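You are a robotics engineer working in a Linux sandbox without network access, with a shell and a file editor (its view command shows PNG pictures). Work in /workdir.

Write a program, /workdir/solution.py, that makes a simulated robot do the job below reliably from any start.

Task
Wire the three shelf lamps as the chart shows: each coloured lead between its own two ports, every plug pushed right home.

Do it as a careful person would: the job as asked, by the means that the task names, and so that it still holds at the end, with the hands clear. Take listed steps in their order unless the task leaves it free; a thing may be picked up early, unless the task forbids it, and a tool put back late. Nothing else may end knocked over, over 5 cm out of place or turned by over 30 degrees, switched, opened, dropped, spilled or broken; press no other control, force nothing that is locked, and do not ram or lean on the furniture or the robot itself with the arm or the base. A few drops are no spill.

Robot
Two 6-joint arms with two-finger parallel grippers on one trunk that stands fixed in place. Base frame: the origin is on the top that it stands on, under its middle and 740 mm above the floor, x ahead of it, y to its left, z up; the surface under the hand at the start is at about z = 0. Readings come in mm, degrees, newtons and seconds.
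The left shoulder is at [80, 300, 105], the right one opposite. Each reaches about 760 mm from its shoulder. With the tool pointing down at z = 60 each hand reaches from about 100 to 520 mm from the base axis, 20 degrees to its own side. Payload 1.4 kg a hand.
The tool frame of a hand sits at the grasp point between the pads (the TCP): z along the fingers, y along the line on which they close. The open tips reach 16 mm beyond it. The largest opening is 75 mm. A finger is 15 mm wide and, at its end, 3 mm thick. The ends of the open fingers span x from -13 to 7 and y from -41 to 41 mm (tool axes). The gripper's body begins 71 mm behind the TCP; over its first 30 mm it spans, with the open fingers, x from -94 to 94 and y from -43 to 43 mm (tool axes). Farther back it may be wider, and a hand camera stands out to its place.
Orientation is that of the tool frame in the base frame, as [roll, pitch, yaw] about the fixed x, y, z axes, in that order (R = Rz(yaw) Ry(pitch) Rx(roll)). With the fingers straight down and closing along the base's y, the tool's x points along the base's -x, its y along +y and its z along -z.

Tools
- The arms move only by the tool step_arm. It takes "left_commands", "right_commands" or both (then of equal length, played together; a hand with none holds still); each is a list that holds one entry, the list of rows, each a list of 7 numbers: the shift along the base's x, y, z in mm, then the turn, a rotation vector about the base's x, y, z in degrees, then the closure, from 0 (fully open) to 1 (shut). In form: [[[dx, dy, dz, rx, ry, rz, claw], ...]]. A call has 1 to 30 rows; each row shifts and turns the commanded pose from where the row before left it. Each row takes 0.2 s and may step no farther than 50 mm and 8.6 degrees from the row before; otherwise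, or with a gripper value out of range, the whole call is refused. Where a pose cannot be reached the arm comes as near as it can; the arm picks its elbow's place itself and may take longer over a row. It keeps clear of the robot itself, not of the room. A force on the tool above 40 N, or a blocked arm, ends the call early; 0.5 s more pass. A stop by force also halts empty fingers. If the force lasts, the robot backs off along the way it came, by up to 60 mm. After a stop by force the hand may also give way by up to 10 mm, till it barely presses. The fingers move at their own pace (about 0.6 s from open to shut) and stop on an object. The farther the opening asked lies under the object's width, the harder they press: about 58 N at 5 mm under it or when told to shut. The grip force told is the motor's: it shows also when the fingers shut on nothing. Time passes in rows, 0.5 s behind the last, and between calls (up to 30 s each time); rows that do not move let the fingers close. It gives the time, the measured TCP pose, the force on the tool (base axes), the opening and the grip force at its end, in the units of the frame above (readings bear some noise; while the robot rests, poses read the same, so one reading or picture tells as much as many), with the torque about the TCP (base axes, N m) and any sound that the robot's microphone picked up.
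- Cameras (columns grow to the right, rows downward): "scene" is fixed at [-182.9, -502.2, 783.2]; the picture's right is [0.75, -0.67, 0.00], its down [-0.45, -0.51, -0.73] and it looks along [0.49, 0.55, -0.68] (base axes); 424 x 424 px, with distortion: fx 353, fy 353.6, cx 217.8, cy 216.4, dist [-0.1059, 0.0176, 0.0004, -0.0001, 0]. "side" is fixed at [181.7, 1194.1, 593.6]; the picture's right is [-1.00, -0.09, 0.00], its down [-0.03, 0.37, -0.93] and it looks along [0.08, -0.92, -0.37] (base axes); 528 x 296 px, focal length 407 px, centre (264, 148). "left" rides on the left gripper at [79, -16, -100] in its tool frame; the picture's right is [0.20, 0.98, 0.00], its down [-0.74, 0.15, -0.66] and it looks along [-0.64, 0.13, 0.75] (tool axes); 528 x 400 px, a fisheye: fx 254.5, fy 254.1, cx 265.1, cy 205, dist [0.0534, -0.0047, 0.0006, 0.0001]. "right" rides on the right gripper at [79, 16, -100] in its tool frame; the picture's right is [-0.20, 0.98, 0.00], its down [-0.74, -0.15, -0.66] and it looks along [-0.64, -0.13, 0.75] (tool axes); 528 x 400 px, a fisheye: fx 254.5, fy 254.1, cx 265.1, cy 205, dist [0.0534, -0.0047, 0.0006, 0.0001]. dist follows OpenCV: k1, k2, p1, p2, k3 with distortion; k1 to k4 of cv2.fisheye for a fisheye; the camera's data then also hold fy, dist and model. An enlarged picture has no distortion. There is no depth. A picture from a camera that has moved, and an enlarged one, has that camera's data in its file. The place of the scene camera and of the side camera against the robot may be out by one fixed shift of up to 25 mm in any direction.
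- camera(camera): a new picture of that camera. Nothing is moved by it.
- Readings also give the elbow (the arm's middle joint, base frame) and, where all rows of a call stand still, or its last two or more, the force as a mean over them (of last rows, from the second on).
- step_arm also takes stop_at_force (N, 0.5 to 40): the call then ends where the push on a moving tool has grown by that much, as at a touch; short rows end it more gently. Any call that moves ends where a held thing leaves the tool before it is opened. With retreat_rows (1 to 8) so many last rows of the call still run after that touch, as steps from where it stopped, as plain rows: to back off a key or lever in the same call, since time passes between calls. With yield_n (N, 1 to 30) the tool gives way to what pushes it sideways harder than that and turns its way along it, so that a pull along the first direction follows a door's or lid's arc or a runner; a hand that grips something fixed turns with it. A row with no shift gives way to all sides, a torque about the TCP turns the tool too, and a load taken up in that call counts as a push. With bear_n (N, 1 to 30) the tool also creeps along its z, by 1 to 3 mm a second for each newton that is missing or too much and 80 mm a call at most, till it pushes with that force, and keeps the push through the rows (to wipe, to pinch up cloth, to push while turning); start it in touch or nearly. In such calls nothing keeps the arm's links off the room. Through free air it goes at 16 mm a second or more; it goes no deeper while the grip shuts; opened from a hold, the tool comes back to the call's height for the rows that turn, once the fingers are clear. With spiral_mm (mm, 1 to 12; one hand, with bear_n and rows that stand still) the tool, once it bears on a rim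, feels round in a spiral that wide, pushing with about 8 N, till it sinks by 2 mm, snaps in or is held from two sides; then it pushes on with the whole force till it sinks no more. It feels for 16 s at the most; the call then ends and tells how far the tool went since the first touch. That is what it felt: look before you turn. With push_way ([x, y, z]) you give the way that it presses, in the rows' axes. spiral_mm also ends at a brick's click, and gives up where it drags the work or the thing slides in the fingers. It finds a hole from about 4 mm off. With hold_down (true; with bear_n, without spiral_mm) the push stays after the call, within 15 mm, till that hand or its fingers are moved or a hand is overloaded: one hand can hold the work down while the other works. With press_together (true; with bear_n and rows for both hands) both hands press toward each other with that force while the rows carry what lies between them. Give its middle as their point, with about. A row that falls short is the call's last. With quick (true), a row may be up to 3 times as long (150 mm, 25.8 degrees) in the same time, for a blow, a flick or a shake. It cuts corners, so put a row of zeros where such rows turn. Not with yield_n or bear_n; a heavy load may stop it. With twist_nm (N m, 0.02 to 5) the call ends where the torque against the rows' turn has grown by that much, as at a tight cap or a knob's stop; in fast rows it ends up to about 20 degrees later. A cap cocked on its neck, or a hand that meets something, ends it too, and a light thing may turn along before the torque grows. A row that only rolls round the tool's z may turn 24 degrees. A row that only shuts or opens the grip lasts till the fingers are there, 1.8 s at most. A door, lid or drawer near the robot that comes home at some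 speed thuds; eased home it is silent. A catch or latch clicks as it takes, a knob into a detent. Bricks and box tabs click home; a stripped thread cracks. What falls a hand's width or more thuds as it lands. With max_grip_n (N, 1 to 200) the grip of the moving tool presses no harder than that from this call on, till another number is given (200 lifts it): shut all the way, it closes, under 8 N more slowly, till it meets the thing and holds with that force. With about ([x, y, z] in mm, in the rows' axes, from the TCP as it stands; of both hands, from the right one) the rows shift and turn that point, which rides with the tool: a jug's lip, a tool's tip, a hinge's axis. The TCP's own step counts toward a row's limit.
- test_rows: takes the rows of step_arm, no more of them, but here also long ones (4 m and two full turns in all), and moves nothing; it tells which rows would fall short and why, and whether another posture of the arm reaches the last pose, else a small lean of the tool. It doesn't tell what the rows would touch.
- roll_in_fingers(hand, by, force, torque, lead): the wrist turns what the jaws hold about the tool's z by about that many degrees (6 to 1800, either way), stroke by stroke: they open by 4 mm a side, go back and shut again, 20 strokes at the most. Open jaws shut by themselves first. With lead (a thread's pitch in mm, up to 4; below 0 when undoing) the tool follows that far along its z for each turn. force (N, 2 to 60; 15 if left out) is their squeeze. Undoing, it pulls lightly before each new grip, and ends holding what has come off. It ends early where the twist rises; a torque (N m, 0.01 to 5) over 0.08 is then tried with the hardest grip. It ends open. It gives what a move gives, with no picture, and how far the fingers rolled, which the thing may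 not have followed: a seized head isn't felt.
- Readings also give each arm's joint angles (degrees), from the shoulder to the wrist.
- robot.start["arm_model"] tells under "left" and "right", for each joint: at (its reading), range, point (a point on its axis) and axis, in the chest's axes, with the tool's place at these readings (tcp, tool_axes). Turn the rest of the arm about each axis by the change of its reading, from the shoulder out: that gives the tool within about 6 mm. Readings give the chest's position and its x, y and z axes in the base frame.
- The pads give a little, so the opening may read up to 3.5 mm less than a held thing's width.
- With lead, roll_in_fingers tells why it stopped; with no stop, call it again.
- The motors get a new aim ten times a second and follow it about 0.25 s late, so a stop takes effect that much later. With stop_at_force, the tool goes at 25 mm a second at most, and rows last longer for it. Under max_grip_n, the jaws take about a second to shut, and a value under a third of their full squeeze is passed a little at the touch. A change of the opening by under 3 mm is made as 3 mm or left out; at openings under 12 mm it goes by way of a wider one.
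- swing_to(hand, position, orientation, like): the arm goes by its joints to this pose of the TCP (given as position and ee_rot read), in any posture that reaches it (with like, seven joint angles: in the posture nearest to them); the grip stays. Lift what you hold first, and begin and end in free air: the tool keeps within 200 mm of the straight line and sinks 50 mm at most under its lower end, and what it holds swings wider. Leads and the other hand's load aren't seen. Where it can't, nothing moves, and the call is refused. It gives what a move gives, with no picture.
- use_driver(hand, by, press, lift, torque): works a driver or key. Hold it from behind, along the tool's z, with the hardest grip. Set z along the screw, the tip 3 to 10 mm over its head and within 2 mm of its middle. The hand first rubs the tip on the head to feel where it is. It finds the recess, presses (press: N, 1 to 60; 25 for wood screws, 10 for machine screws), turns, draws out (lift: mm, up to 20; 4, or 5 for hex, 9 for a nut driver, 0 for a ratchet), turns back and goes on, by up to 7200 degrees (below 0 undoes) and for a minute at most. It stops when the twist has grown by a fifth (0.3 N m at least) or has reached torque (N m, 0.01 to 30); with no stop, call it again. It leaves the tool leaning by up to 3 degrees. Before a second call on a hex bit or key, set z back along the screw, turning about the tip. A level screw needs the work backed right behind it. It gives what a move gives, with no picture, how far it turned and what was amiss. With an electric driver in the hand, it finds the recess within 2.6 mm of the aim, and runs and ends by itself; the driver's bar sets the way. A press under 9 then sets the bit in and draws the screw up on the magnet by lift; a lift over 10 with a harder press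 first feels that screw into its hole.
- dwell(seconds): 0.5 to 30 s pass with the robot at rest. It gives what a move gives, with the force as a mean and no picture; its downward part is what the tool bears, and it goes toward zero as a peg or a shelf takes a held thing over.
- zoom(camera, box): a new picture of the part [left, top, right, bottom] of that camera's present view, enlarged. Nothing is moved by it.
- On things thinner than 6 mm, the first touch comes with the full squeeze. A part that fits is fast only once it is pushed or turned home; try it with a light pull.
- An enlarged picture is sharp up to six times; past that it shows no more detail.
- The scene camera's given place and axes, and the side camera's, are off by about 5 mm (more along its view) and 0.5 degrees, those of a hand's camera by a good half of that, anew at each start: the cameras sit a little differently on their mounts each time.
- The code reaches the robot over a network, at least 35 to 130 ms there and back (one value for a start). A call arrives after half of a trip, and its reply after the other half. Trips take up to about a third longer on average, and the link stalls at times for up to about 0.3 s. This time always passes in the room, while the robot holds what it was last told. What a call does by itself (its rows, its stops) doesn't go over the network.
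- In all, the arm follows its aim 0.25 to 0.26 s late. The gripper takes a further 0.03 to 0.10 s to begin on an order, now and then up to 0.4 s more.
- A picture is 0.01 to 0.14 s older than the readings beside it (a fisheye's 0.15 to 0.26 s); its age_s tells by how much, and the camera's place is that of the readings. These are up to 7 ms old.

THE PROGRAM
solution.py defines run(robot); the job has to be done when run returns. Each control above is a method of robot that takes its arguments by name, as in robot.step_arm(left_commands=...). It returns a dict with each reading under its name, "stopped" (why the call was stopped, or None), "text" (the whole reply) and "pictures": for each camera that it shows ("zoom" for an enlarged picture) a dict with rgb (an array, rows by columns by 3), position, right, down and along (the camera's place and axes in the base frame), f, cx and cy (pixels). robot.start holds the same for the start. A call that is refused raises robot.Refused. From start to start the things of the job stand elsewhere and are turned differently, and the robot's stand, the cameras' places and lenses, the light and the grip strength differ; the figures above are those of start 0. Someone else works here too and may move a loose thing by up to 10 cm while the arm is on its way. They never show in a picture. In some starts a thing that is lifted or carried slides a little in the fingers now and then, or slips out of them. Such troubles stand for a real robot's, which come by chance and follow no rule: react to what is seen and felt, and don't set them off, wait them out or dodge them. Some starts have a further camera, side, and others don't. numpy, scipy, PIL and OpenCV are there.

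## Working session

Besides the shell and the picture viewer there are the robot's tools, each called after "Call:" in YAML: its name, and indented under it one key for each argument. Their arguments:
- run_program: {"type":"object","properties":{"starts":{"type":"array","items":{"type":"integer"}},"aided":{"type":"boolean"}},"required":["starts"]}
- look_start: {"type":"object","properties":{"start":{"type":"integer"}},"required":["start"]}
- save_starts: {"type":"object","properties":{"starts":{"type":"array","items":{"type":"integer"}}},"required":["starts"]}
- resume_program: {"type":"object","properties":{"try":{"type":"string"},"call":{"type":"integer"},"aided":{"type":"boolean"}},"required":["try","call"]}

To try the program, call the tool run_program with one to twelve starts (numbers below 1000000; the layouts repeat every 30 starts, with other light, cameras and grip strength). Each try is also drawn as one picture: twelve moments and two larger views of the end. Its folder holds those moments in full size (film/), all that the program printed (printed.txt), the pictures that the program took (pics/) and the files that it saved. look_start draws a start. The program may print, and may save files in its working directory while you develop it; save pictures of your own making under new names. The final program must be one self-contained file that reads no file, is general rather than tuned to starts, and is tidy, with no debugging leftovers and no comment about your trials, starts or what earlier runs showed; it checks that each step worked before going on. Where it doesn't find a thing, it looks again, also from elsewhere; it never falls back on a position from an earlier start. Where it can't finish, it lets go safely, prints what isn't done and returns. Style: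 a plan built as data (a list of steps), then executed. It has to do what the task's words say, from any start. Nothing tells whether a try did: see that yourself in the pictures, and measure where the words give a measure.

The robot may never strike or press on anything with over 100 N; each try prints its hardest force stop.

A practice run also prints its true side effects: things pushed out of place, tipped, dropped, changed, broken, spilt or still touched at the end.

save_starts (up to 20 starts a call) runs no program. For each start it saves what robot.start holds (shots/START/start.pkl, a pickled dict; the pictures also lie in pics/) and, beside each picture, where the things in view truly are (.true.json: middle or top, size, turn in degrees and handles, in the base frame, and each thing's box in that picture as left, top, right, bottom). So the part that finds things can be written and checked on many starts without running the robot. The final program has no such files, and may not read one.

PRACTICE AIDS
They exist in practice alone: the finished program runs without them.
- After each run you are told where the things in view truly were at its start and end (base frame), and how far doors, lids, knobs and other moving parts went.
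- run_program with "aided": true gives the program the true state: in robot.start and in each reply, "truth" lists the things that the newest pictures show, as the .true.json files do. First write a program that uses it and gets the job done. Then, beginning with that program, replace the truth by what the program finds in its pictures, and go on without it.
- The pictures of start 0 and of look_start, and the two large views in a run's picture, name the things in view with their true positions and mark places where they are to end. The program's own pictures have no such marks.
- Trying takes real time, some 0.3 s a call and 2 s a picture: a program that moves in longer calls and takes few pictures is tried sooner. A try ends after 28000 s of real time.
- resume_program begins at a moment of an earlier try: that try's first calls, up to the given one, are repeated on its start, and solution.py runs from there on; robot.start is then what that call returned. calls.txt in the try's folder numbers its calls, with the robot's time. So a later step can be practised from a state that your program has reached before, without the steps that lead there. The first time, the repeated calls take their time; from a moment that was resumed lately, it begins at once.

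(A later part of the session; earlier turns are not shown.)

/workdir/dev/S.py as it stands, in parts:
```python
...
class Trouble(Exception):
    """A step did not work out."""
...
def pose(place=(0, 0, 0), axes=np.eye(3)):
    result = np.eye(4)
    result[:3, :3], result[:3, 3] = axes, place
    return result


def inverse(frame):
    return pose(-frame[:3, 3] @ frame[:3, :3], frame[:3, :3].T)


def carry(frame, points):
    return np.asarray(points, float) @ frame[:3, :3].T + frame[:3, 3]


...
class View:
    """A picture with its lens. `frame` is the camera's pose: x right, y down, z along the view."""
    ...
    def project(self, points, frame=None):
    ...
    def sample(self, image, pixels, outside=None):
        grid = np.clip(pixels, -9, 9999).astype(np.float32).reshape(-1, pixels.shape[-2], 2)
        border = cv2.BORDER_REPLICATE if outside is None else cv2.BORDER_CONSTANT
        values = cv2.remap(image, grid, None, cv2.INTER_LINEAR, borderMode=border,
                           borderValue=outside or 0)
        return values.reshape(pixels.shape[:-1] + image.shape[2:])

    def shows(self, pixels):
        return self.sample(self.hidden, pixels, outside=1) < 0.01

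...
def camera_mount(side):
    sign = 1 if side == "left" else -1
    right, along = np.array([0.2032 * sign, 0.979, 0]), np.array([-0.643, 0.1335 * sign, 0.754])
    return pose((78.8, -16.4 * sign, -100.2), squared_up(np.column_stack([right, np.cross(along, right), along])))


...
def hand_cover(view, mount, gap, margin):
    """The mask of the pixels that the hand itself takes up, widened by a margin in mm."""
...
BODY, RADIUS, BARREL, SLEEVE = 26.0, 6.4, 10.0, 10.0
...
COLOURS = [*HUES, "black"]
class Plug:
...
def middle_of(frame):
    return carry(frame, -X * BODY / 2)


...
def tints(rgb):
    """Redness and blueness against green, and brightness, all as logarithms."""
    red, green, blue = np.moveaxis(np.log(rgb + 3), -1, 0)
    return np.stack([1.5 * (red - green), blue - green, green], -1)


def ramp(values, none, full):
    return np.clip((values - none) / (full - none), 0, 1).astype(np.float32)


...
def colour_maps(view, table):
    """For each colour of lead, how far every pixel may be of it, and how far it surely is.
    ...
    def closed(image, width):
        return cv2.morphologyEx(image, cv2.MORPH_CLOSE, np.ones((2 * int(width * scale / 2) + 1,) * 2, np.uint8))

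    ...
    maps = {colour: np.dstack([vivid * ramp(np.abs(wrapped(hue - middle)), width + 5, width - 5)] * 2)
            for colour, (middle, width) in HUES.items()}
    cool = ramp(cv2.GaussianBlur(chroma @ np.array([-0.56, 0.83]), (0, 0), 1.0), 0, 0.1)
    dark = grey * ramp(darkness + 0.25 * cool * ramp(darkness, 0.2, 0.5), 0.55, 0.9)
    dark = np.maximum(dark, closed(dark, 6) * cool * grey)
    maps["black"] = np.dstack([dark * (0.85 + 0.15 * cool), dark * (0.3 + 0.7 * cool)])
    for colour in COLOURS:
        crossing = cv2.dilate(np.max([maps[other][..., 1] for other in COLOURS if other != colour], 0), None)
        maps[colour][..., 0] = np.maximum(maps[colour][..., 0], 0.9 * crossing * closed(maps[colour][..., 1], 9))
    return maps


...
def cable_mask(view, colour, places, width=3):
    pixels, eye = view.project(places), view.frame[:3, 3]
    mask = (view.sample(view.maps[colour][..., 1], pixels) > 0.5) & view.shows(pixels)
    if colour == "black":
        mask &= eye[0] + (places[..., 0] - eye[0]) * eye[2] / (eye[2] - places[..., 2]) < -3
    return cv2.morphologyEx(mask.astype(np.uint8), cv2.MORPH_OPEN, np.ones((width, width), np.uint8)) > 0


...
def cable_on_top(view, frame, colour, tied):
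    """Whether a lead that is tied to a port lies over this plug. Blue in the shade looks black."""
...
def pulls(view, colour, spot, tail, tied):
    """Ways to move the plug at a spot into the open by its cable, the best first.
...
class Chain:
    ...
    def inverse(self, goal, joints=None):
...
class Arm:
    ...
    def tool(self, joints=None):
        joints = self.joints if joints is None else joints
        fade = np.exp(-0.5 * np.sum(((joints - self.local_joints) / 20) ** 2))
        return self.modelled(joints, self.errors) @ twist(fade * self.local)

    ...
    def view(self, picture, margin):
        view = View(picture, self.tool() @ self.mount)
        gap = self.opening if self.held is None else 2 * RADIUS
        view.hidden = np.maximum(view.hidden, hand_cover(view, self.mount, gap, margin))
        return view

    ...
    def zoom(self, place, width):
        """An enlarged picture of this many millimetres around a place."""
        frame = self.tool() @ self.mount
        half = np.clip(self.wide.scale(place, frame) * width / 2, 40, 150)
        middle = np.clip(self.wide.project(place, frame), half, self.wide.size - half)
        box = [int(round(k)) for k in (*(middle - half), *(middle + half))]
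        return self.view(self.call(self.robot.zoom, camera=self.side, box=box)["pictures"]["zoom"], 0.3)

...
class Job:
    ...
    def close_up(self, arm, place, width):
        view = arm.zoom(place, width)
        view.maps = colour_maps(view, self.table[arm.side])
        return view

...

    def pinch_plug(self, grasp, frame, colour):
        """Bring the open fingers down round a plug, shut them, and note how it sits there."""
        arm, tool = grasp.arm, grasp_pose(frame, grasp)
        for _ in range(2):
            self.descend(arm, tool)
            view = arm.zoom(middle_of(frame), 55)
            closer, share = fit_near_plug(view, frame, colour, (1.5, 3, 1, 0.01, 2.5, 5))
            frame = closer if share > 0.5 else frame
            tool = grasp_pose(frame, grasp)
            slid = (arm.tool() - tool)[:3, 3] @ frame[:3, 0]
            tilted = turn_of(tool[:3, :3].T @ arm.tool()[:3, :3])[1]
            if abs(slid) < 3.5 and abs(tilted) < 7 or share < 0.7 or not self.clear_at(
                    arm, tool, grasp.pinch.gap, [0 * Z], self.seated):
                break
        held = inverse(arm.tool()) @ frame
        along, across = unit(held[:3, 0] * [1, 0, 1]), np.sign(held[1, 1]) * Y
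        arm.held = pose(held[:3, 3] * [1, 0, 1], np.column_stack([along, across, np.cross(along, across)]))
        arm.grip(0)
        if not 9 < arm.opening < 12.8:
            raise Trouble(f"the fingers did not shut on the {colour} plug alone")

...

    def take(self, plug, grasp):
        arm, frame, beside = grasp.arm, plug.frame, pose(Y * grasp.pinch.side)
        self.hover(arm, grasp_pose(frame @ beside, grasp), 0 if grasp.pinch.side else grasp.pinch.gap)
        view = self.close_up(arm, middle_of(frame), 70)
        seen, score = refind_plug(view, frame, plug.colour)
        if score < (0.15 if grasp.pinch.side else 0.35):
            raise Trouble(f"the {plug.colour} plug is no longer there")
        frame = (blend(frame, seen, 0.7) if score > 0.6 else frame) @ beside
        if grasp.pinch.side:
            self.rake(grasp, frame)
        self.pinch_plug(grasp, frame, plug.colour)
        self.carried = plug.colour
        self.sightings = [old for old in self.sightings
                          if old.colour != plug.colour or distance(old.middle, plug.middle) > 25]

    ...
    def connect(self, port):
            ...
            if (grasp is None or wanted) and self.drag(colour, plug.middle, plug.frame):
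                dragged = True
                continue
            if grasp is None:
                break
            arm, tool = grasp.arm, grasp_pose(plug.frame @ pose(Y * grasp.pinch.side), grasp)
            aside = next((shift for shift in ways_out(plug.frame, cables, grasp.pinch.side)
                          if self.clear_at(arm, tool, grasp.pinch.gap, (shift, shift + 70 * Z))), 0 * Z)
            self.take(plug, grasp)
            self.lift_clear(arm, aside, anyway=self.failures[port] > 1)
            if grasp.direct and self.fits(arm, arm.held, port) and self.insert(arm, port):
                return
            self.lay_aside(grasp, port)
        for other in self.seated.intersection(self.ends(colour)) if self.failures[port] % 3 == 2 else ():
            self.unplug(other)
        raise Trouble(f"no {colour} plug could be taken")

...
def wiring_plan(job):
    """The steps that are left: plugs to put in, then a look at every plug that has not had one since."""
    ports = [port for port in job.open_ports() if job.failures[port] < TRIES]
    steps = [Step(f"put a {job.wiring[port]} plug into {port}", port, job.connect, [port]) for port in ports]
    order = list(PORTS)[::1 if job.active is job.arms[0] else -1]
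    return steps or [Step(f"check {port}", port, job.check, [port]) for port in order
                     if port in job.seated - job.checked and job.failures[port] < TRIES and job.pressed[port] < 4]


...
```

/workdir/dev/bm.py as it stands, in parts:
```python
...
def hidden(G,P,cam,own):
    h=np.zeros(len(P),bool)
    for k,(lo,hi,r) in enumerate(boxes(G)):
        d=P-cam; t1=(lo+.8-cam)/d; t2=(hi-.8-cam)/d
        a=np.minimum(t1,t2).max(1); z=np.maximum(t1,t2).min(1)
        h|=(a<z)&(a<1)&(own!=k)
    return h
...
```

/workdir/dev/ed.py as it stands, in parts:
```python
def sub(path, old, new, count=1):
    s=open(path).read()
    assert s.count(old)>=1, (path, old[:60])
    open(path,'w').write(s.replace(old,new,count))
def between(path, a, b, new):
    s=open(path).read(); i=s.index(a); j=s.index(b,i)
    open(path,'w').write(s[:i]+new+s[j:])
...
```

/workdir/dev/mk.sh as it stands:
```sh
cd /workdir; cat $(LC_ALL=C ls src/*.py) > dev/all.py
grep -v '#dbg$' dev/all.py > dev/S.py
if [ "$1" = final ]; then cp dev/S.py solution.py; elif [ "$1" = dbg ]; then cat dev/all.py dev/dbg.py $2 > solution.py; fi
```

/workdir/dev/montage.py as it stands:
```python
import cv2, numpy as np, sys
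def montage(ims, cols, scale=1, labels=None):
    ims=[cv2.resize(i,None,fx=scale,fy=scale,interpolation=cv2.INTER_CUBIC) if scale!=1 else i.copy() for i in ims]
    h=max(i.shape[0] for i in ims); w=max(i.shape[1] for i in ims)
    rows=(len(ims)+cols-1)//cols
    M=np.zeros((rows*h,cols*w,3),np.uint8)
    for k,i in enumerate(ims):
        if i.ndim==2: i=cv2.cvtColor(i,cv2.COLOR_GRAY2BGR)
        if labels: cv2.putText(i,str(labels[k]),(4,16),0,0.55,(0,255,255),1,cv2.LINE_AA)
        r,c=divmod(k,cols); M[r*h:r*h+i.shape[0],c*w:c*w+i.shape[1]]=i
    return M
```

View /workdir/dev/v.png

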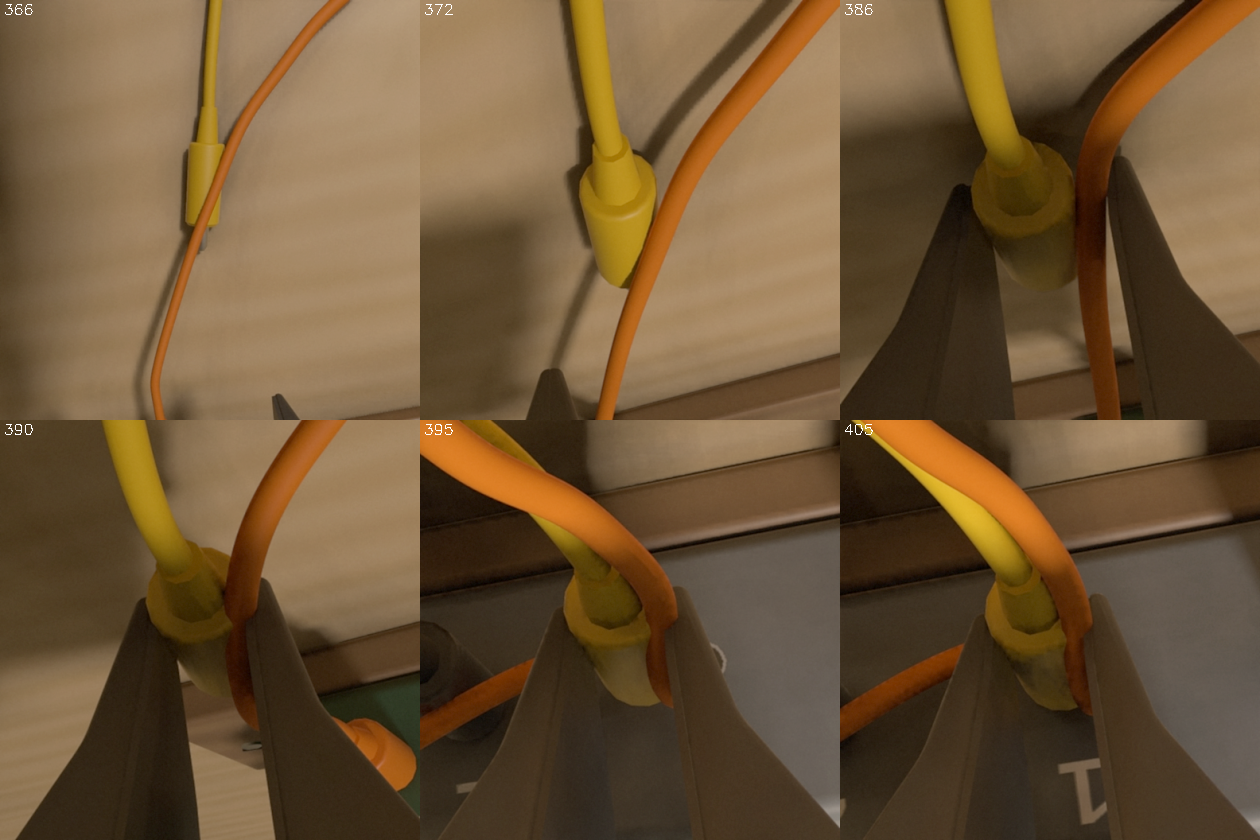

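```bash
cd /workdir; cat dev/ed.py; cat dev/ms.py; ls dev/*.py | wc -l; ls runs | grep -E "^0(2[6-9]|3)" | wc -l; for k in 026 027 028 029 030 031 035 036 038; do echo $k $(ls runs/${k}_*/*h.pkl 2>/dev/null | wc -l); done; nproc; df -h . | tail -1
```

```text
def sub(path, old, new, count=1):
    s=open(path).read()
    assert s.count(old)>=1, (path, old[:60])
    open(path,'w').write(s.replace(old,new,count))
def between(path, a, b, new):
    s=open(path).read(); i=s.index(a); j=s.index(b,i)
    open(path,'w').write(s[:i]+new+s[j:])
A,B,C,D,E,F,H,I=['/workdir/src/'+n+'.py' for n in 'a_base b_board c_hand d_plug e_arm f_room h_job i_plan'.split()]
import sys,pickle,glob,cv2,numpy as np
sys.path.insert(0,'/workdir/dev')
from montage import montage
# usage: ms.py cols scale run_start/name ...
cols=int(sys.argv[1]); sc=float(sys.argv[2]); ims=[];names=[]
for a in sys.argv[3:]:
    d,n=a.split('/')
    for nn in n.split(','):
      for f in sorted(glob.glob(f'/workdir/runs/{d}/{nn}*.pkl')):
        p=pickle.load(open(f,'rb')); im=(255*(p['rgb'][...,::-1]/255.)**.7).astype(np.uint8)
        ims.append(im); names.append(f.split('start')[1][:-4])
cv2.imwrite('/workdir/dev/v.png',montage(ims,cols,sc,names))
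99
81
026 147
027 145
028 157
029 134
030 292
031 110
035 260
036 263
038 11
2
/dev/vda        252G   21G   62G  25% /
```

```bash
cd /workdir/dev; cat > top_try.py <<'E'
import sys, glob, pickle, numpy as np, cv2
from S import *
from multiprocessing import Pool
def load(f):
    p=pickle.load(open(f,'rb')); v=View(p,p['frame']); v.hidden=p['hidden'].astype(np.float32); return p,v
def areas(view, frame):
    angles = np.radians(np.arange(0, 360, 15))
    rims = np.array([(x, (RADIUS - 0.5) * np.cos(a), (RADIUS - 0.5) * np.sin(a)) for x in (-0.5, 0.5 - BODY) for a in angles])
    body = np.zeros(view.hidden.shape, np.uint8)
    cv2.fillConvexPoly(body, cv2.convexHull(view.project(carry(frame, rims)).round().astype(np.int32)), 1)
    scale = view.scale(middle_of(frame))
    size = 2*int(scale*0.75)+1
    out={}
    for other in COLOURS:
        mask = cv2.morphologyEx(np.uint8(view.maps[other][..., 1] > 0.5), cv2.MORPH_OPEN, np.ones((size,size),np.uint8))
        out[other]=float(((mask>0)&(body>0)&(view.hidden==0)).sum()/scale**2)
    return out
def one(f):
    try: p,v=load(f)
    except Exception as e: return None
    if 'table' not in p: return None
    v.maps=colour_maps(v,p['table'])
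    a=areas(v,p['plug'])
    old=[o for o in COLOURS if cable_on_top(v,p['plug'],p['colour'],{o})]
    return f,p['colour'],a,old,float(p['plug'][0,3]),float(p['plug'][2,3])
if __name__=='__main__':
    fs=sorted(glob.glob('/workdir/runs/02[6-9]_*/*h.pkl')+glob.glob('/workdir/runs/03*/*h.pkl'))
    with Pool(2) as P: R=[r for r in P.map(one,fs,16) if r]
    pickle.dump(R,open('top_try.pkl','wb')); print(len(R))
E
time python top_try.py; python - <<'E'
import pickle,numpy as np
R=pickle.load(open('/workdir/dev/top_try.pkl','rb'))
C=['red','orange','yellow','blue','black']
for own in C:
    for o in C:
        if o!=own:
            a=np.array([r[2][o] for r in R if r[1]==own]); n=sum(o in r[3] for r in R if r[1]==own)
            print(own,o,len(a),'old',n,'>2:',(a>2).sum(),'>5:',(a>5).sum(),'>10:',(a>10).sum(),'>20:',(a>20).sum())
E
```

```text
1529
red orange 283 old 3 >2: 5 >5: 5 >10: 3 >20: 3
red yellow 283 old 0 >2: 0 >5: 0 >10: 0 >20: 0
red blue 283 old 0 >2: 2 >5: 2 >10: 1 >20: 1
red black 283 old 0 >2: 0 >5: 0 >10: 0 >20: 0
orange red 307 old 2 >2: 4 >5: 1 >10: 0 >20: 0
orange yellow 307 old 5 >2: 6 >5: 6 >10: 2 >20: 0
orange blue 307 old 0 >2: 0 >5: 0 >10: 0 >20: 0
orange black 307 old 3 >2: 12 >5: 9 >10: 3 >20: 2
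yellow red 307 old 0 >2: 0 >5: 0 >10: 0 >20: 0
yellow orange 307 old 18 >2: 27 >5: 19 >10: 12 >20: 9
yellow blue 307 old 0 >2: 0 >5: 0 >10: 0 >20: 0
yellow black 307 old 0 >2: 1 >5: 0 >10: 0 >20: 0
blue red 314 old 19 >2: 13 >5: 9 >10: 6 >20: 3
blue orange 314 old 0 >2: 0 >5: 0 >10: 0 >20: 0
blue yellow 314 old 0 >2: 0 >5: 0 >10: 0 >20: 0
blue black 314 old 0 >2: 312 >5: 309 >10: 302 >20: 274
black red 318 old 0 >2: 0 >5: 0 >10: 0 >20: 0
black orange 318 old 0 >2: 6 >5: 6 >10: 6 >20: 5
black yellow 318 old 0 >2: 2 >5: 2 >10: 2 >20: 2
black blue 318 old 0 >2: 0 >5: 0 >10: 0 >20: 0
real	3m24.386s
user	5m59.576s
sys	0m35.665s
```

```bash
cd /workdir/dev; cat > top_show.py <<'E'
import pickle,numpy as np,cv2,sys
R=pickle.load(open('/workdir/dev/top_try.pkl','rb'))
L=[]
for f,own,a,old,x,z in R:
    if own=='blue': a=dict(a,black=0)
    a=dict(a); a.pop(own); o=max(a,key=a.get)
    if a[o]>4 or old: L.append((a[o],o,f,own,old,x,z))
L.sort(reverse=True); print(len(L))
a,b=int(sys.argv[1]),int(sys.argv[2]); ims=[]
for s,o,f,own,old,x,z in L[a:b]:
    p=pickle.load(open(f,'rb')); im=cv2.resize((255*(p['rgb'][...,::-1]/255.)**.6).astype(np.uint8),(170,170),interpolation=cv2.INTER_AREA)
    cv2.putText(im,f"{o[:3]} {s:.0f} old:{','.join(k[:3] for k in old)}",(2,12),0,.42,(255,255,255),1)
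    cv2.putText(im,f.split('runs/')[1].replace('_start','_')[:-5],(2,165),0,.4,(255,255,255),1); ims.append(im)
while len(ims)%8: ims.append(0*ims[0])
cv2.imwrite('v.png',np.vstack([np.hstack(ims[i:i+8]) for i in range(0,len(ims),8)]))
E
python top_show.py 0 48
```

```text
88
```

View /workdir/dev/v.png

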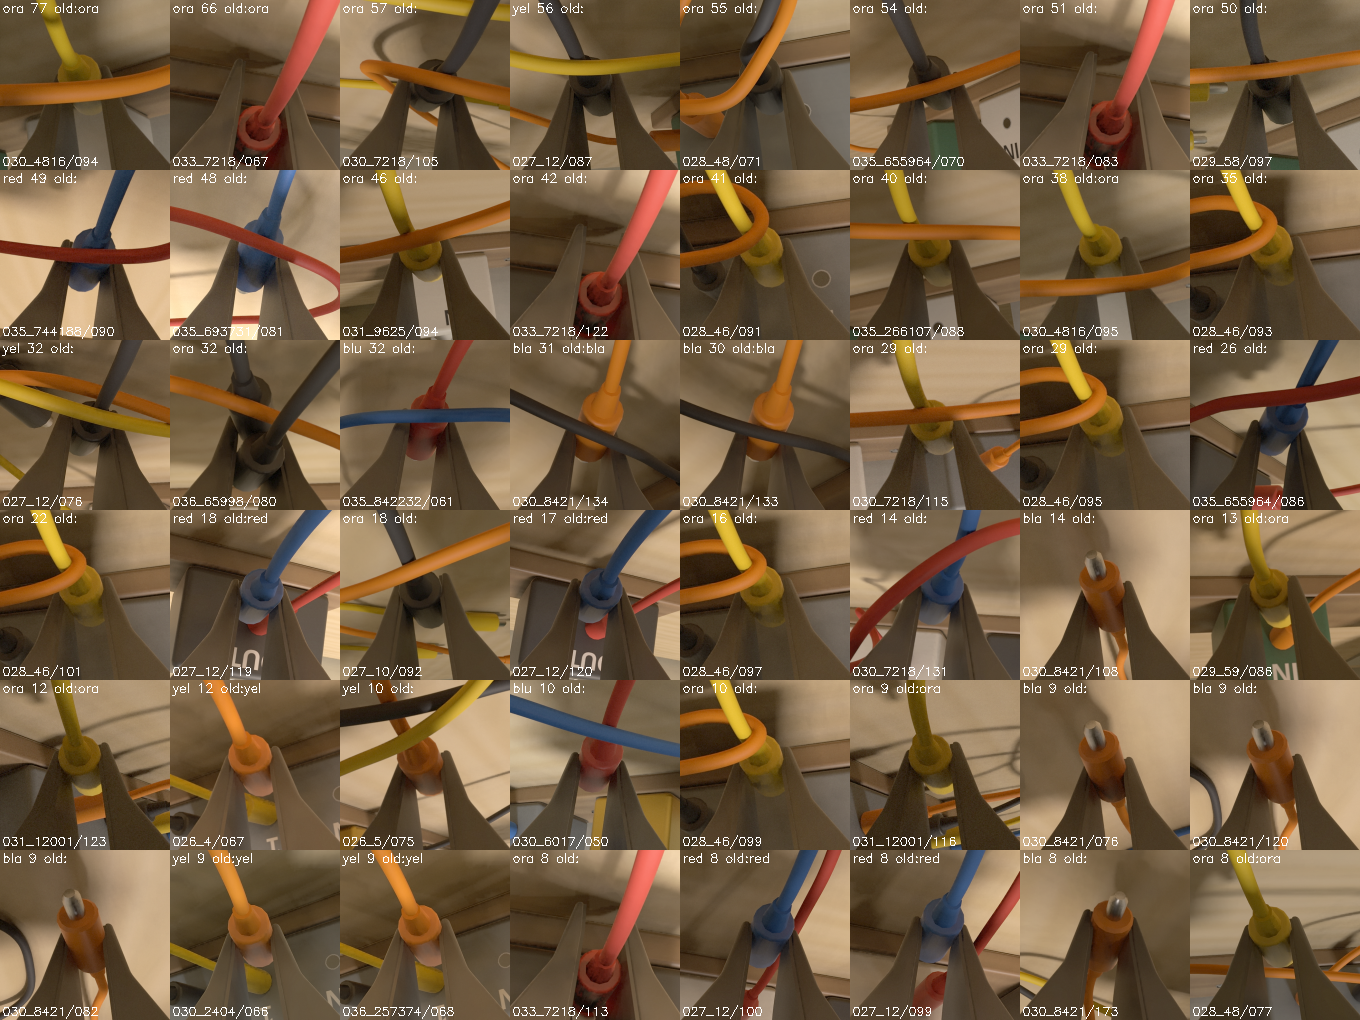

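```bash
cd /workdir/dev; cat > thread_try.py <<'E'
import sys, glob, pickle, numpy as np, cv2, os
from S import *
from multiprocessing import Pool
def load(f):
    p=pickle.load(open(f,'rb')); v=View(p,p['frame']); v.hidden=p['hidden'].astype(np.float32); return p,v
def table_of(f,side):
    for g in sorted(glob.glob(os.path.dirname(f)+'/*[thv].pkl')):
        p=pickle.load(open(g,'rb'))
        if p['side']==side and 'table' in p: return p['table']
def rows(view, tool, gap):
    z, y = np.meshgrid(np.arange(16,-12,-0.5), np.arange(-gap/2, gap/2, 0.5), indexing='ij')
    places=carry(tool,np.stack([0*y+0,y,z],-1))
    return {o:cable_mask(view,o,places,4).any(1) for o in COLOURS}
def one(f):
    p,v=load(f); t=table_of(f,p['side'])
    if t is None: return None
    v.maps=colour_maps(v,t)
    return f,p['colour'],rows(v,p['frame']@inverse(p['mount']),p['gap']),p['gap']
if __name__=='__main__':
    fs=sorted(glob.glob('/workdir/runs/02[2-9]_*/*g.pkl')+glob.glob('/workdir/runs/03*/*g.pkl'))
    with Pool(2) as P: R=[r for r in P.map(one,fs,16) if r]
    pickle.dump(R,open('thread_try.pkl','wb')); print(len(R))
E
cat > thread_show.py <<'E'
import pickle,numpy as np,cv2,sys
R=pickle.load(open('/workdir/dev/thread_try.pkl','rb'))
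L=[]
for f,own,a,gap in R:
    a={k:v[:40].mean() for k,v in a.items() if k!=own and not (own=='blue' and k=='black')}
    o=max(a,key=a.get)
    if a[o]>.3: L.append((a[o],o,f,own))
L.sort(reverse=True); print(len(L))
a,b=int(sys.argv[1]),int(sys.argv[2]); ims=[]
for s,o,f,own in L[a:b]:
    p=pickle.load(open(f,'rb')); im=cv2.resize((255*(p['rgb'][...,::-1]/255.)**.6).astype(np.uint8),(170,170),interpolation=cv2.INTER_AREA)
    cv2.putText(im,f"{o[:3]} {s:.2f}",(2,12),0,.42,(255,255,255),1)
    cv2.putText(im,f.split('runs/')[1].replace('_start','_')[:-5],(2,165),0,.4,(255,255,255),1); ims.append(im)
while len(ims)%8: ims.append(0*ims[0])
cv2.imwrite('v.png',np.vstack([np.hstack(ims[i:i+8]) for i in range(0,len(ims),8)]))
E
time python thread_try.py; python thread_show.py 0 40
```

```text
969
83
real	1m58.731s
user	3m25.528s
sys	0m24.154s
```

View /workdir/dev/v.png

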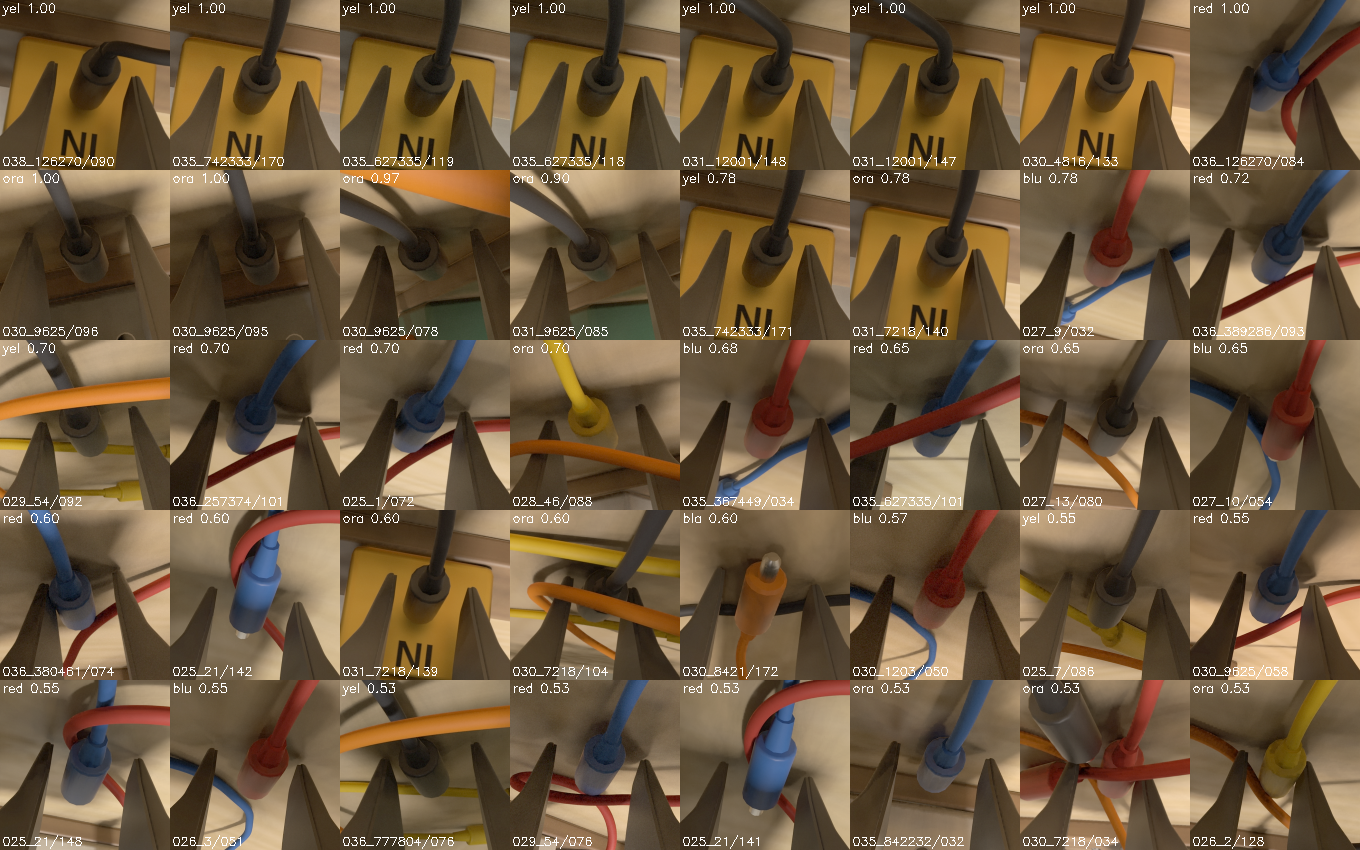

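```bash
cd /workdir; for r in 035_start742333 035_start842232 036_start652977; do echo "--- $r"; grep -B16 "plug alone" runs/$r/log.txt | cut -c1-150 | grep -v "fix\|test"; done; for r in 035_start655964 036_start652977 036_start476102; do echo "--- $r"; grep -B12 "get down" runs/$r/log.txt | cut -c1-170 | grep -v "fix\|test"; done
```

```text
--- 035_start742333
  429 c246     pic 078w
  429 c246   seen yel[-108.5 -249.1]16/0.98 yel[ -84.6 -336.7]15/0.80 bla[-123.2 -175.3]-19/0.69
  429 c247     pic 079t
  429 c247   top [-122.1 -176.9] -20 0.8 599 772
  429 c247   pinch Pinch(along=7, gap=20, tips=2.5, side=0) 6.8 6.8
  429 c249   grasp ('right', (Pinch(along=7, gap=20, tips=2.5, side=0), 20, 0, False))
  437 c252     pic 080w
  437 c253     pic 081v
  437 c253   hover [-0.8  1.7  0.  -0.  -0.   4.6] 0.9
  444 c256   down [ 1.8 -1.2  0.5]
  444 c257     pic 082g
  444 c257   between [ 1.3 -1.5 -0.3  0.  -0.  -0.6] 0.24
  446 c258   shut 3.9
  446 c258 !! the fingers did not shut on the black plug alone
--- 035_start842232
  412 c242     pic 081t
  412 c242   top [-105.4 -178.7] -42 0.79 1254 794
  412 c242   pinch Pinch(along=16, gap=18, tips=2.5, side=8) 12.5 19.0
  412 c242   grasp ('left', (Pinch(along=16, gap=18, tips=2.5, side=8), 35, 0, True))
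  428 c247     pic 082w
  428 c248     pic 083v
  428 c248   hover [-1.8 -4.3  0.   0.   0.  -0.4] 0.52
  437 c251   down [-0.9  0.9 -0.4]
  438 c253     pic 084b
  450 c257   down [ 0.7 -2.   5.5]
  451 c259     pic 085b
  464 c264   down [-0.9  1.  -1.2]
  464 c265     pic 086g
  464 c265   between [ 0.6 -3.8  0.9  0.   0.4 -8. ] 0.15
  467 c266   shut 0.0
  467 c266 !! the fingers did not shut on the black plug alone
--- 036_start652977
  419 c254   grasp ('left', (Pinch(along=16, gap=18, tips=2.5, side=-8), 35, 0, True))
  431 c258     pic 086w
  431 c259     pic 087v
  431 c259   hover [ 2.8  0.6  0.  -0.   0.   2.8] 0.66
  442 c263   down [ 0.3  1.2 -1.7]
  443 c265     pic 088b
  447 c267   down [ 0.2 -1.8  0.3]
  449 c269     pic 089b
  460 c274   down [0.8 0.  1. ]
  460 c275     pic 090g
  460 c275   between [-1.  -0.4 -4.3  0.   0.2 -5.7] 0.23
  463 c276   shut 0.0
  463 c276 !! the fingers did not shut on the black plug alone
--- 035_start655964
  742 c414     pic 129w
  742 c415     pic 130s
  742 c415   check dimmer in False (np.float64(1.23), np.float64(-0.3), np.float64(1.0)) [ 10.3 -63.3 190.6] [426.0]
  745 c417     pic 131w
  745 c418     pic 132s
  745 c418   check dimmer in True (np.float64(1.17), np.float64(0.9), np.float64(1.0)) [  7.8 -91.6 191.4] [426.0]
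  750 c420     pic 133w
  759 c424     ~ l [-16.3 245.5  69.6] F [-11.0, 3.4, 16.5] 
  762 c425     ~ l [-16.6 245.2  69.2] F [-13.2, 5.2, 18.7] 
  762 c425   down [ 7.7  3.2 22.9]
  762 c425 !! the fingers did not get down to the lead
--- 036_start652977
  327 c201   seen yel[ -57.3 -316.9]-18/0.99 yel[ -85.3 -404.9]-20/0.91 bla[-159.2 -177. ]-2/0.83 bla[-135.5 -175.5]-28/0.70
  327 c202     pic 068t
  327 c202   top [-135.5 -175.5] -28 0.78 922 697
  327 c202   pinch Pinch(along=20, gap=18, tips=2.5, side=8) 14.3 28.8
  327 c202   grasp ('left', (Pinch(along=20, gap=18, tips=2.5, side=8), 35, 0, True))
  342 c207     pic 069w
  342 c208     pic 070v
  342 c208   hover [-3.2  0.4 -0.   0.  -0.   0.9] 0.64
  350 c211   down [-0.  -0.3  0.8]
  351 c213     pic 071b
  362 c217   down [ 2.5 -5.9  6.2]
  362 c217 !! the fingers did not get down to the lead
--- 036_start476102
  171 c103   seen red[-111.2  -37.2]-82/0.99 bla[ -56.9 -176.1]-24/0.94 ora[-101.2   36.3]67/0.64
  171 c104     pic 029t
  171 c104   top [-110.9  -36.8] -81 0.99 677 50
  171 c104   pinch Pinch(along=7, gap=20, tips=2.5, side=0) 7.5 7.5
  171 c104   grasp ('left', (Pinch(along=16, gap=18, tips=2.5, side=8), 35, 0, True))
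  177 c106     pic 030w
  177 c107     pic 031v
  177 c107   hover [ 0.8 -0.1  0.   0.  -0.   0.4] 0.97
  186 c110   down [ 2.4 -0.5 -0.6]
  187 c112     pic 032b
  198 c116   down [ 2.5 -2.1  6.1]
  198 c116 !! the fingers did not get down to the lead
```

```bash
cd /workdir; python dev/ms.py 5 0.6 035_start742333/079t,081v,082g 035_start842232/081t,083v,084b,085b,086g 036_start652977/085t,087v,088b,089b,090g,068t,070v,071b 036_start476102/029t,031v,032b
```

```text
(no output)
```

View /workdir/dev/v.png

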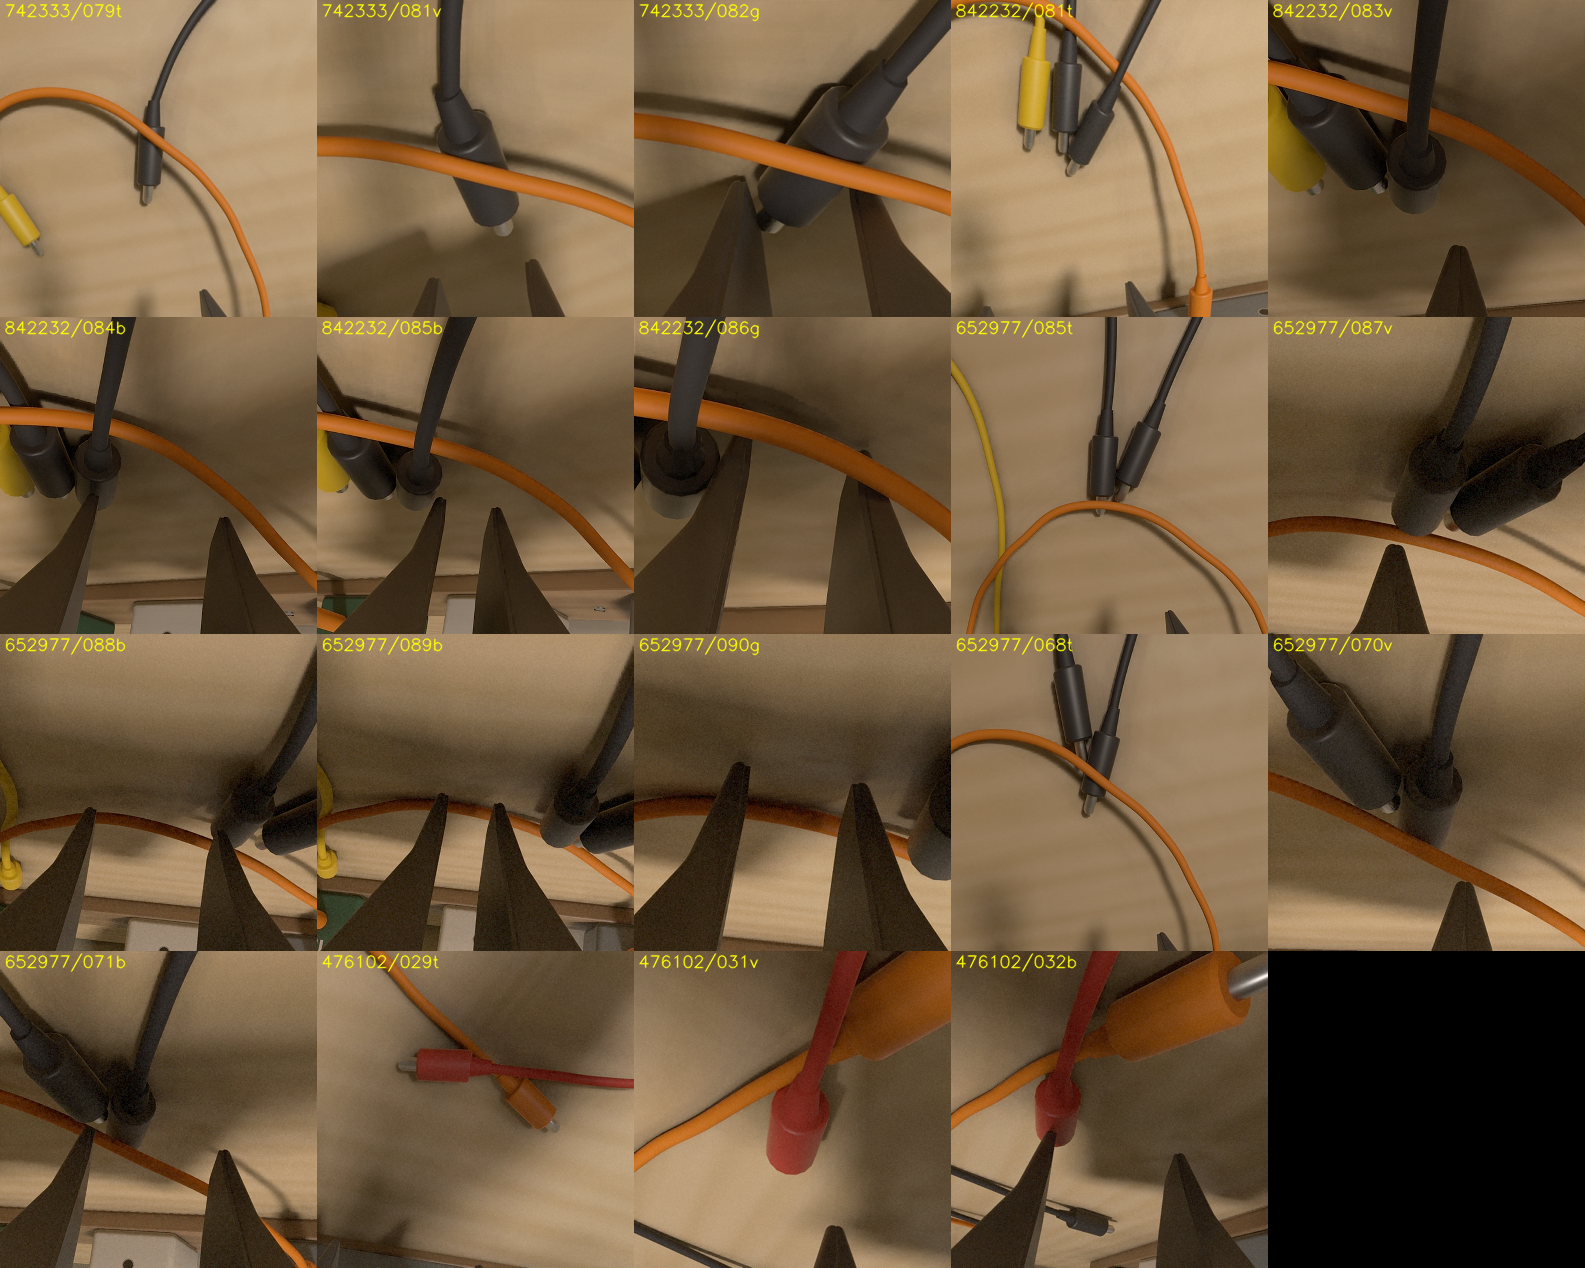

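```bash
cd /workdir/dev; python - <<'E'
from ed import *
between(D,'def cable_on_top(','def pulls(','''def told_from(colour, colours):
    """Those of these colours that can be told from a plug's own. Blue in the shade looks black."""
    return set(colours) - {colour} - ({"black"} if colour == "blue" else set())


def cable_on_top(view, frame, colour, tied):
    """Whether a lead that is tied to a port lies over this plug."""
    places = np.stack(np.meshgrid(np.arange(4 - BODY, BARREL, 0.5), np.arange(-4, 4.1, 0.5), RADIUS - 1), -1)[:, :, 0]
    on_body = places[..., 0] < -2
    on_barrel = (np.abs(places[..., 1]) < 2.5) & ~on_body
    return any((cable_mask(view, other, carry(frame, places - 3 * Z * on_barrel[..., None]), 5)
                & (on_body | on_barrel & (other != "black"))).sum() > 30 for other in told_from(colour, tied))


def cable_between(view, tool, gap, colour):
    """Whether another lead runs all along the gap between the open fingers, beside the plug of this colour."""
    y, z = np.meshgrid(np.arange(-gap / 2, gap / 2, 0.5), np.arange(-3.5, 16.1, 0.5))
    places = carry(tool, np.stack([0 * y, y, z], -1))
    widths = (cable_mask(view, other, places, 4).sum(1) / 2 for other in told_from(colour, COLOURS))
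    return any(np.mean((0 < width) & (width < 8)) > 0.85 for width in widths)


''')
E
sh mk.sh; cat > thread_try2.py <<'E'
import sys, glob, pickle, numpy as np, cv2, os, json
from S import *
from thread_try import load, table_of
R=pickle.load(open('thread_try.pkl','rb'))
def val(view, tool, gap, colour):
    y, z = np.meshgrid(np.arange(-gap / 2, gap / 2, 0.5), np.arange(-3.5, 16.1, 0.5))
    places = carry(tool, np.stack([0 * y, y, z], -1))
    W={o:cable_mask(view, o, places, 4).sum(1) / 2 for o in told_from(colour, COLOURS)}
    return max((round(np.mean((0<w)&(w<8)),2),o,np.median(w)) for o,w in W.items())
for f,own,a,gap in R:
    if max(v[:40].mean() for k,v in a.items() if k in told_from(own,COLOURS))>.6:
        p,v=load(f); v.maps=colour_maps(v,table_of(f,p['side'])); tool=p['frame']@inverse(p['mount'])
        if p['plug'][2,3]<20: print(f[14:],own,val(v,tool,gap,own),cable_between(v,tool,gap,own))
def pic(n):
    j=json.load(open(f'/workdir/runs/039_start548589/pics/{n}.json')); j['rgb']=cv2.imread(f'/workdir/runs/039_start548589/pics/{n}.png')[...,::-1]
    return View(j,pose(j['position'],np.column_stack([j['right'],j['down'],j['along']])))
top=pic('366_zoom'); table=np.median(tints(top.rgb).reshape(-1,3),0)
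v=pic('386_zoom'); v.maps=colour_maps(v,table); m=camera_mount('right'); v.hidden=hand_cover(v,m,18,.3)
for dy in (-1,0,1): print('386',val(v,v.frame@inverse(m)@pose(Y*dy),18,'yellow'))
E
python thread_try2.py
```

```text
025_start1/072g.pkl blue (np.float64(0.75), 'red', np.float64(4.5)) False
027_start10/054g.pkl red (np.float64(0.65), 'blue', np.float64(2.5)) False
027_start13/080g.pkl black (np.float64(0.7), 'orange', np.float64(3.5)) False
027_start9/032g.pkl red (np.float64(0.82), 'blue', np.float64(3.5)) False
028_start46/088g.pkl yellow (np.float64(0.15), 'orange', np.float64(12.0)) False
029_start54/092g.pkl black (np.float64(0.62), 'yellow', np.float64(5.5)) False
030_start9625/078g.pkl black (np.float64(0.2), 'orange', np.float64(8.5)) False
030_start9625/095g.pkl black (np.float64(1.0), 'orange', np.float64(4.0)) True
030_start9625/096g.pkl black (np.float64(0.42), 'orange', np.float64(8.25)) False
031_start9625/085g.pkl black (np.float64(0.75), 'orange', np.float64(6.5)) False
035_start367449/034g.pkl red (np.float64(0.72), 'blue', np.float64(3.5)) False
035_start627335/101g.pkl blue (np.float64(0.28), 'red', np.float64(4.0)) False
036_start126270/084g.pkl blue (np.float64(1.0), 'red', np.float64(3.5)) True
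036_start257374/101g.pkl blue (np.float64(0.75), 'red', np.float64(5.0)) False
036_start389286/093g.pkl blue (np.float64(0.78), 'red', np.float64(5.0)) False
386 (np.float64(0.35), 'orange', np.float64(0.0))
386 (np.float64(0.35), 'orange', np.float64(0.0))
386 (np.float64(0.35), 'orange', np.float64(0.0))
```

```bash
cd /workdir/dev; cat > thread_try3.py <<'E'
import sys, glob, pickle, numpy as np, cv2, os, json
from S import *
from thread_try import load, table_of
from multiprocessing import Pool
def val(view, tool, gap, colour, table):
    y, z = np.meshgrid(np.arange(-gap / 2, gap / 2, 0.5), np.arange(-3.5, 16.1, 0.5))
    pixels = view.project(carry(tool, np.stack([0 * y, y, z], -1)))
    tint = view.sample(tints(cv2.GaussianBlur(view.rgb, (0, 0), 1.5)), pixels) - table
    own = view.sample(view.maps[colour][...,1], pixels) > .5
    black = (view.sample(view.maps['black'][...,1], pixels) > .5) & (colour not in ('blue','black'))
    out=[]
    for th in (.55,.7,.85):
        mask = ((np.linalg.norm(tint[...,:2],axis=2) > th) & ~own | black) & view.shows(pixels)
        w = cv2.morphologyEx(np.uint8(mask), cv2.MORPH_OPEN, np.ones((4,4),np.uint8)).sum(1)/2
        out.append(round(float(np.mean((0<w)&(w<8))),2))
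    return out, round(float(np.mean(w[:-1][-8:]>0)),2)
def one(f):
    p,v=load(f); t=table_of(f,p['side'])
    if t is None or p['plug'][2,3]>20: return None
    v.maps=colour_maps(v,t)
    return f[14:],p['colour'],val(v,p['frame']@inverse(p['mount']),p['gap'],p['colour'],t)
def pic(n):
    j=json.load(open(f'/workdir/runs/039_start548589/pics/{n}.json')); j['rgb']=cv2.imread(f'/workdir/runs/039_start548589/pics/{n}.png')[...,::-1]
    return View(j,pose(j['position'],np.column_stack([j['right'],j['down'],j['along']])))
if __name__=='__main__':
    top=pic('366_zoom'); table=np.median(tints(top.rgb).reshape(-1,3),0)
    v=pic('386_zoom'); v.maps=colour_maps(v,table); m=camera_mount('right'); v.hidden=hand_cover(v,m,18,.3)
    print('386',val(v,v.frame@inverse(m),18,'yellow',table))
    fs=sorted(glob.glob('/workdir/runs/02[2-9]_*/*g.pkl')+glob.glob('/workdir/runs/03*/*g.pkl'))
    with Pool(2) as P: R=[r for r in P.map(one,fs,16) if r]
    print(len(R))
    for r in sorted(R,key=lambda r:-r[2][0][1])[:16]: print(r)
E
time python thread_try3.py
```

```text
386 ([1.0, 1.0, 1.0], 1.0)
927
('036_start126270/084g.pkl', 'blue', ([1.0, 1.0, 1.0], 1.0))
('026_start2/128g.pkl', 'yellow', ([0.97, 0.88, 0.88], 0.5))
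('027_start9/032g.pkl', 'red', ([0.88, 0.8, 0.8], 0.88))
('036_start389286/093g.pkl', 'blue', ([0.78, 0.78, 0.78], 0.0))
('027_start10/054g.pkl', 'red', ([0.75, 0.75, 0.7], 1.0))
('029_start57/070g.pkl', 'black', ([0.72, 0.75, 0.72], 0.0))
('036_start257374/101g.pkl', 'blue', ([0.75, 0.75, 0.75], 0.0))
('025_start1/072g.pkl', 'blue', ([0.75, 0.72, 0.72], 0.0))
('027_start13/080g.pkl', 'black', ([0.72, 0.72, 0.68], 0.0))
('035_start367449/034g.pkl', 'red', ([0.75, 0.72, 0.72], 0.0))
('036_start65998/014g.pkl', 'red', ([0.72, 0.68, 0.28], 0.25))
('030_start1203/050g.pkl', 'red', ([0.65, 0.65, 0.6], 0.0))
('030_start7218/034g.pkl', 'red', ([0.68, 0.65, 0.55], 0.25))
('030_start8421/107g.pkl', 'orange', ([0.65, 0.65, 0.12], 0.5))
('030_start8421/119g.pkl', 'orange', ([0.65, 0.65, 0.0], 0.0))
('025_start21/142g.pkl', 'blue', ([0.62, 0.62, 0.6], 0.0))
real	1m38.972s
user	3m2.328s
sys	0m10.779s
```

```bash
cd /workdir/dev; cp ../src_v9/d_plug.py ../src/d_plug.py; python - <<'E'
from ed import *
sub(D,'''        maps[colour][..., 0] = np.maximum(maps[colour][..., 0], 0.9 * crossing * closed(maps[colour][..., 1], 9))
    return maps
''','''        maps[colour][..., 0] = np.maximum(maps[colour][..., 0], 0.9 * crossing * closed(maps[colour][..., 1], 9))
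    return {**maps, "any hue": np.dstack([ramp(strength, 0.6, 0.8)] * 2)}
''')
sub(D,'''def pulls(''','''def cable_between(view, tool, gap, colour):
    """Whether another lead runs all along the gap between the open fingers, where the shade shifts its hue."""
    y, z = np.meshgrid(np.arange(-gap / 2, gap / 2, 0.5), np.arange(-3.5, 16.1, 0.5))
    places = carry(tool, np.stack([0 * y, y, z], -1))
    vivid, black, own = (cable_mask(view, name, places, 1) for name in ("any hue", "black", colour))
    other = np.uint8((vivid | black & (colour != "blue")) & ~own)
    widths = cv2.morphologyEx(other, cv2.MORPH_OPEN, np.ones((4, 4), np.uint8)).sum(1) / 2
    return np.mean((0 < widths) & (widths < 8)) > 0.9


def pulls(''')
sub(H,'''    def pinch_plug(self, grasp, frame, colour):
        """Bring the open fingers down round a plug, shut them, and note how it sits there."""''','''    def pinch_plug(self, grasp, frame, colour, anyway=True):
        """Bring the open fingers down round a plug, shut them, and note how it sits there."""''')
sub(H,'''            view = arm.zoom(middle_of(frame), 55)
            closer,''','''            view = self.close_up(arm, middle_of(frame), 55)
            closer,''')
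sub(H,'''        held = inverse(arm.tool()) @ frame
''','''        if not anyway and cable_between(view, arm.tool(), arm.opening, colour):
            raise Trouble(f"another cable runs between the fingers and the {colour} plug")
        held = inverse(arm.tool()) @ frame
''')
sub(H,'def take(self, plug, grasp):','def take(self, plug, grasp, anyway):')
sub(H,'self.pinch_plug(grasp, frame, plug.colour)','self.pinch_plug(grasp, frame, plug.colour, anyway)')
sub(H,'self.take(plug, grasp)\n','self.take(plug, grasp, anyway=self.failures[port] > 3)\n')
sub(I,'f"put a {job.wiring[port]} plug into {port}"','f"put the {job.wiring[port]} plug into {port}"')
E
sh mk.sh; cat > thread_try4.py <<'E'
import glob
from S import *
from thread_try import load, table_of
from thread_try3 import pic
from multiprocessing import Pool
def one(f):
    p,v=load(f); t=table_of(f,p['side'])
    if t is None or p['plug'][2,3]>20: return None
    v.maps=colour_maps(v,t)
    return f[14:],cable_between(v,p['frame']@inverse(p['mount']),p['gap'],p['colour'])
if __name__=='__main__':
    top=pic('366_zoom'); table=np.median(tints(top.rgb).reshape(-1,3),0)
    v=pic('386_zoom'); v.maps=colour_maps(v,table); m=camera_mount('right'); v.hidden=hand_cover(v,m,18,.3)
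    print('386',cable_between(v,v.frame@inverse(m),18,'yellow'))
    fs=sorted(glob.glob('/workdir/runs/02[2-9]_*/*g.pkl')+glob.glob('/workdir/runs/03*/*g.pkl'))
    with Pool(2) as P: R=[r for r in P.map(one,fs,16) if r]
    print(len(R),[r for r in R if r[1]])
E
time python thread_try4.py; cd ..; sh dev/mk.sh dbg; awk 'length>120' dev/S.py
```

```text
386 True
927 [('036_start126270/084g.pkl', np.True_)]
real	1m32.270s
user	2m49.743s
sys	0m9.584s
```

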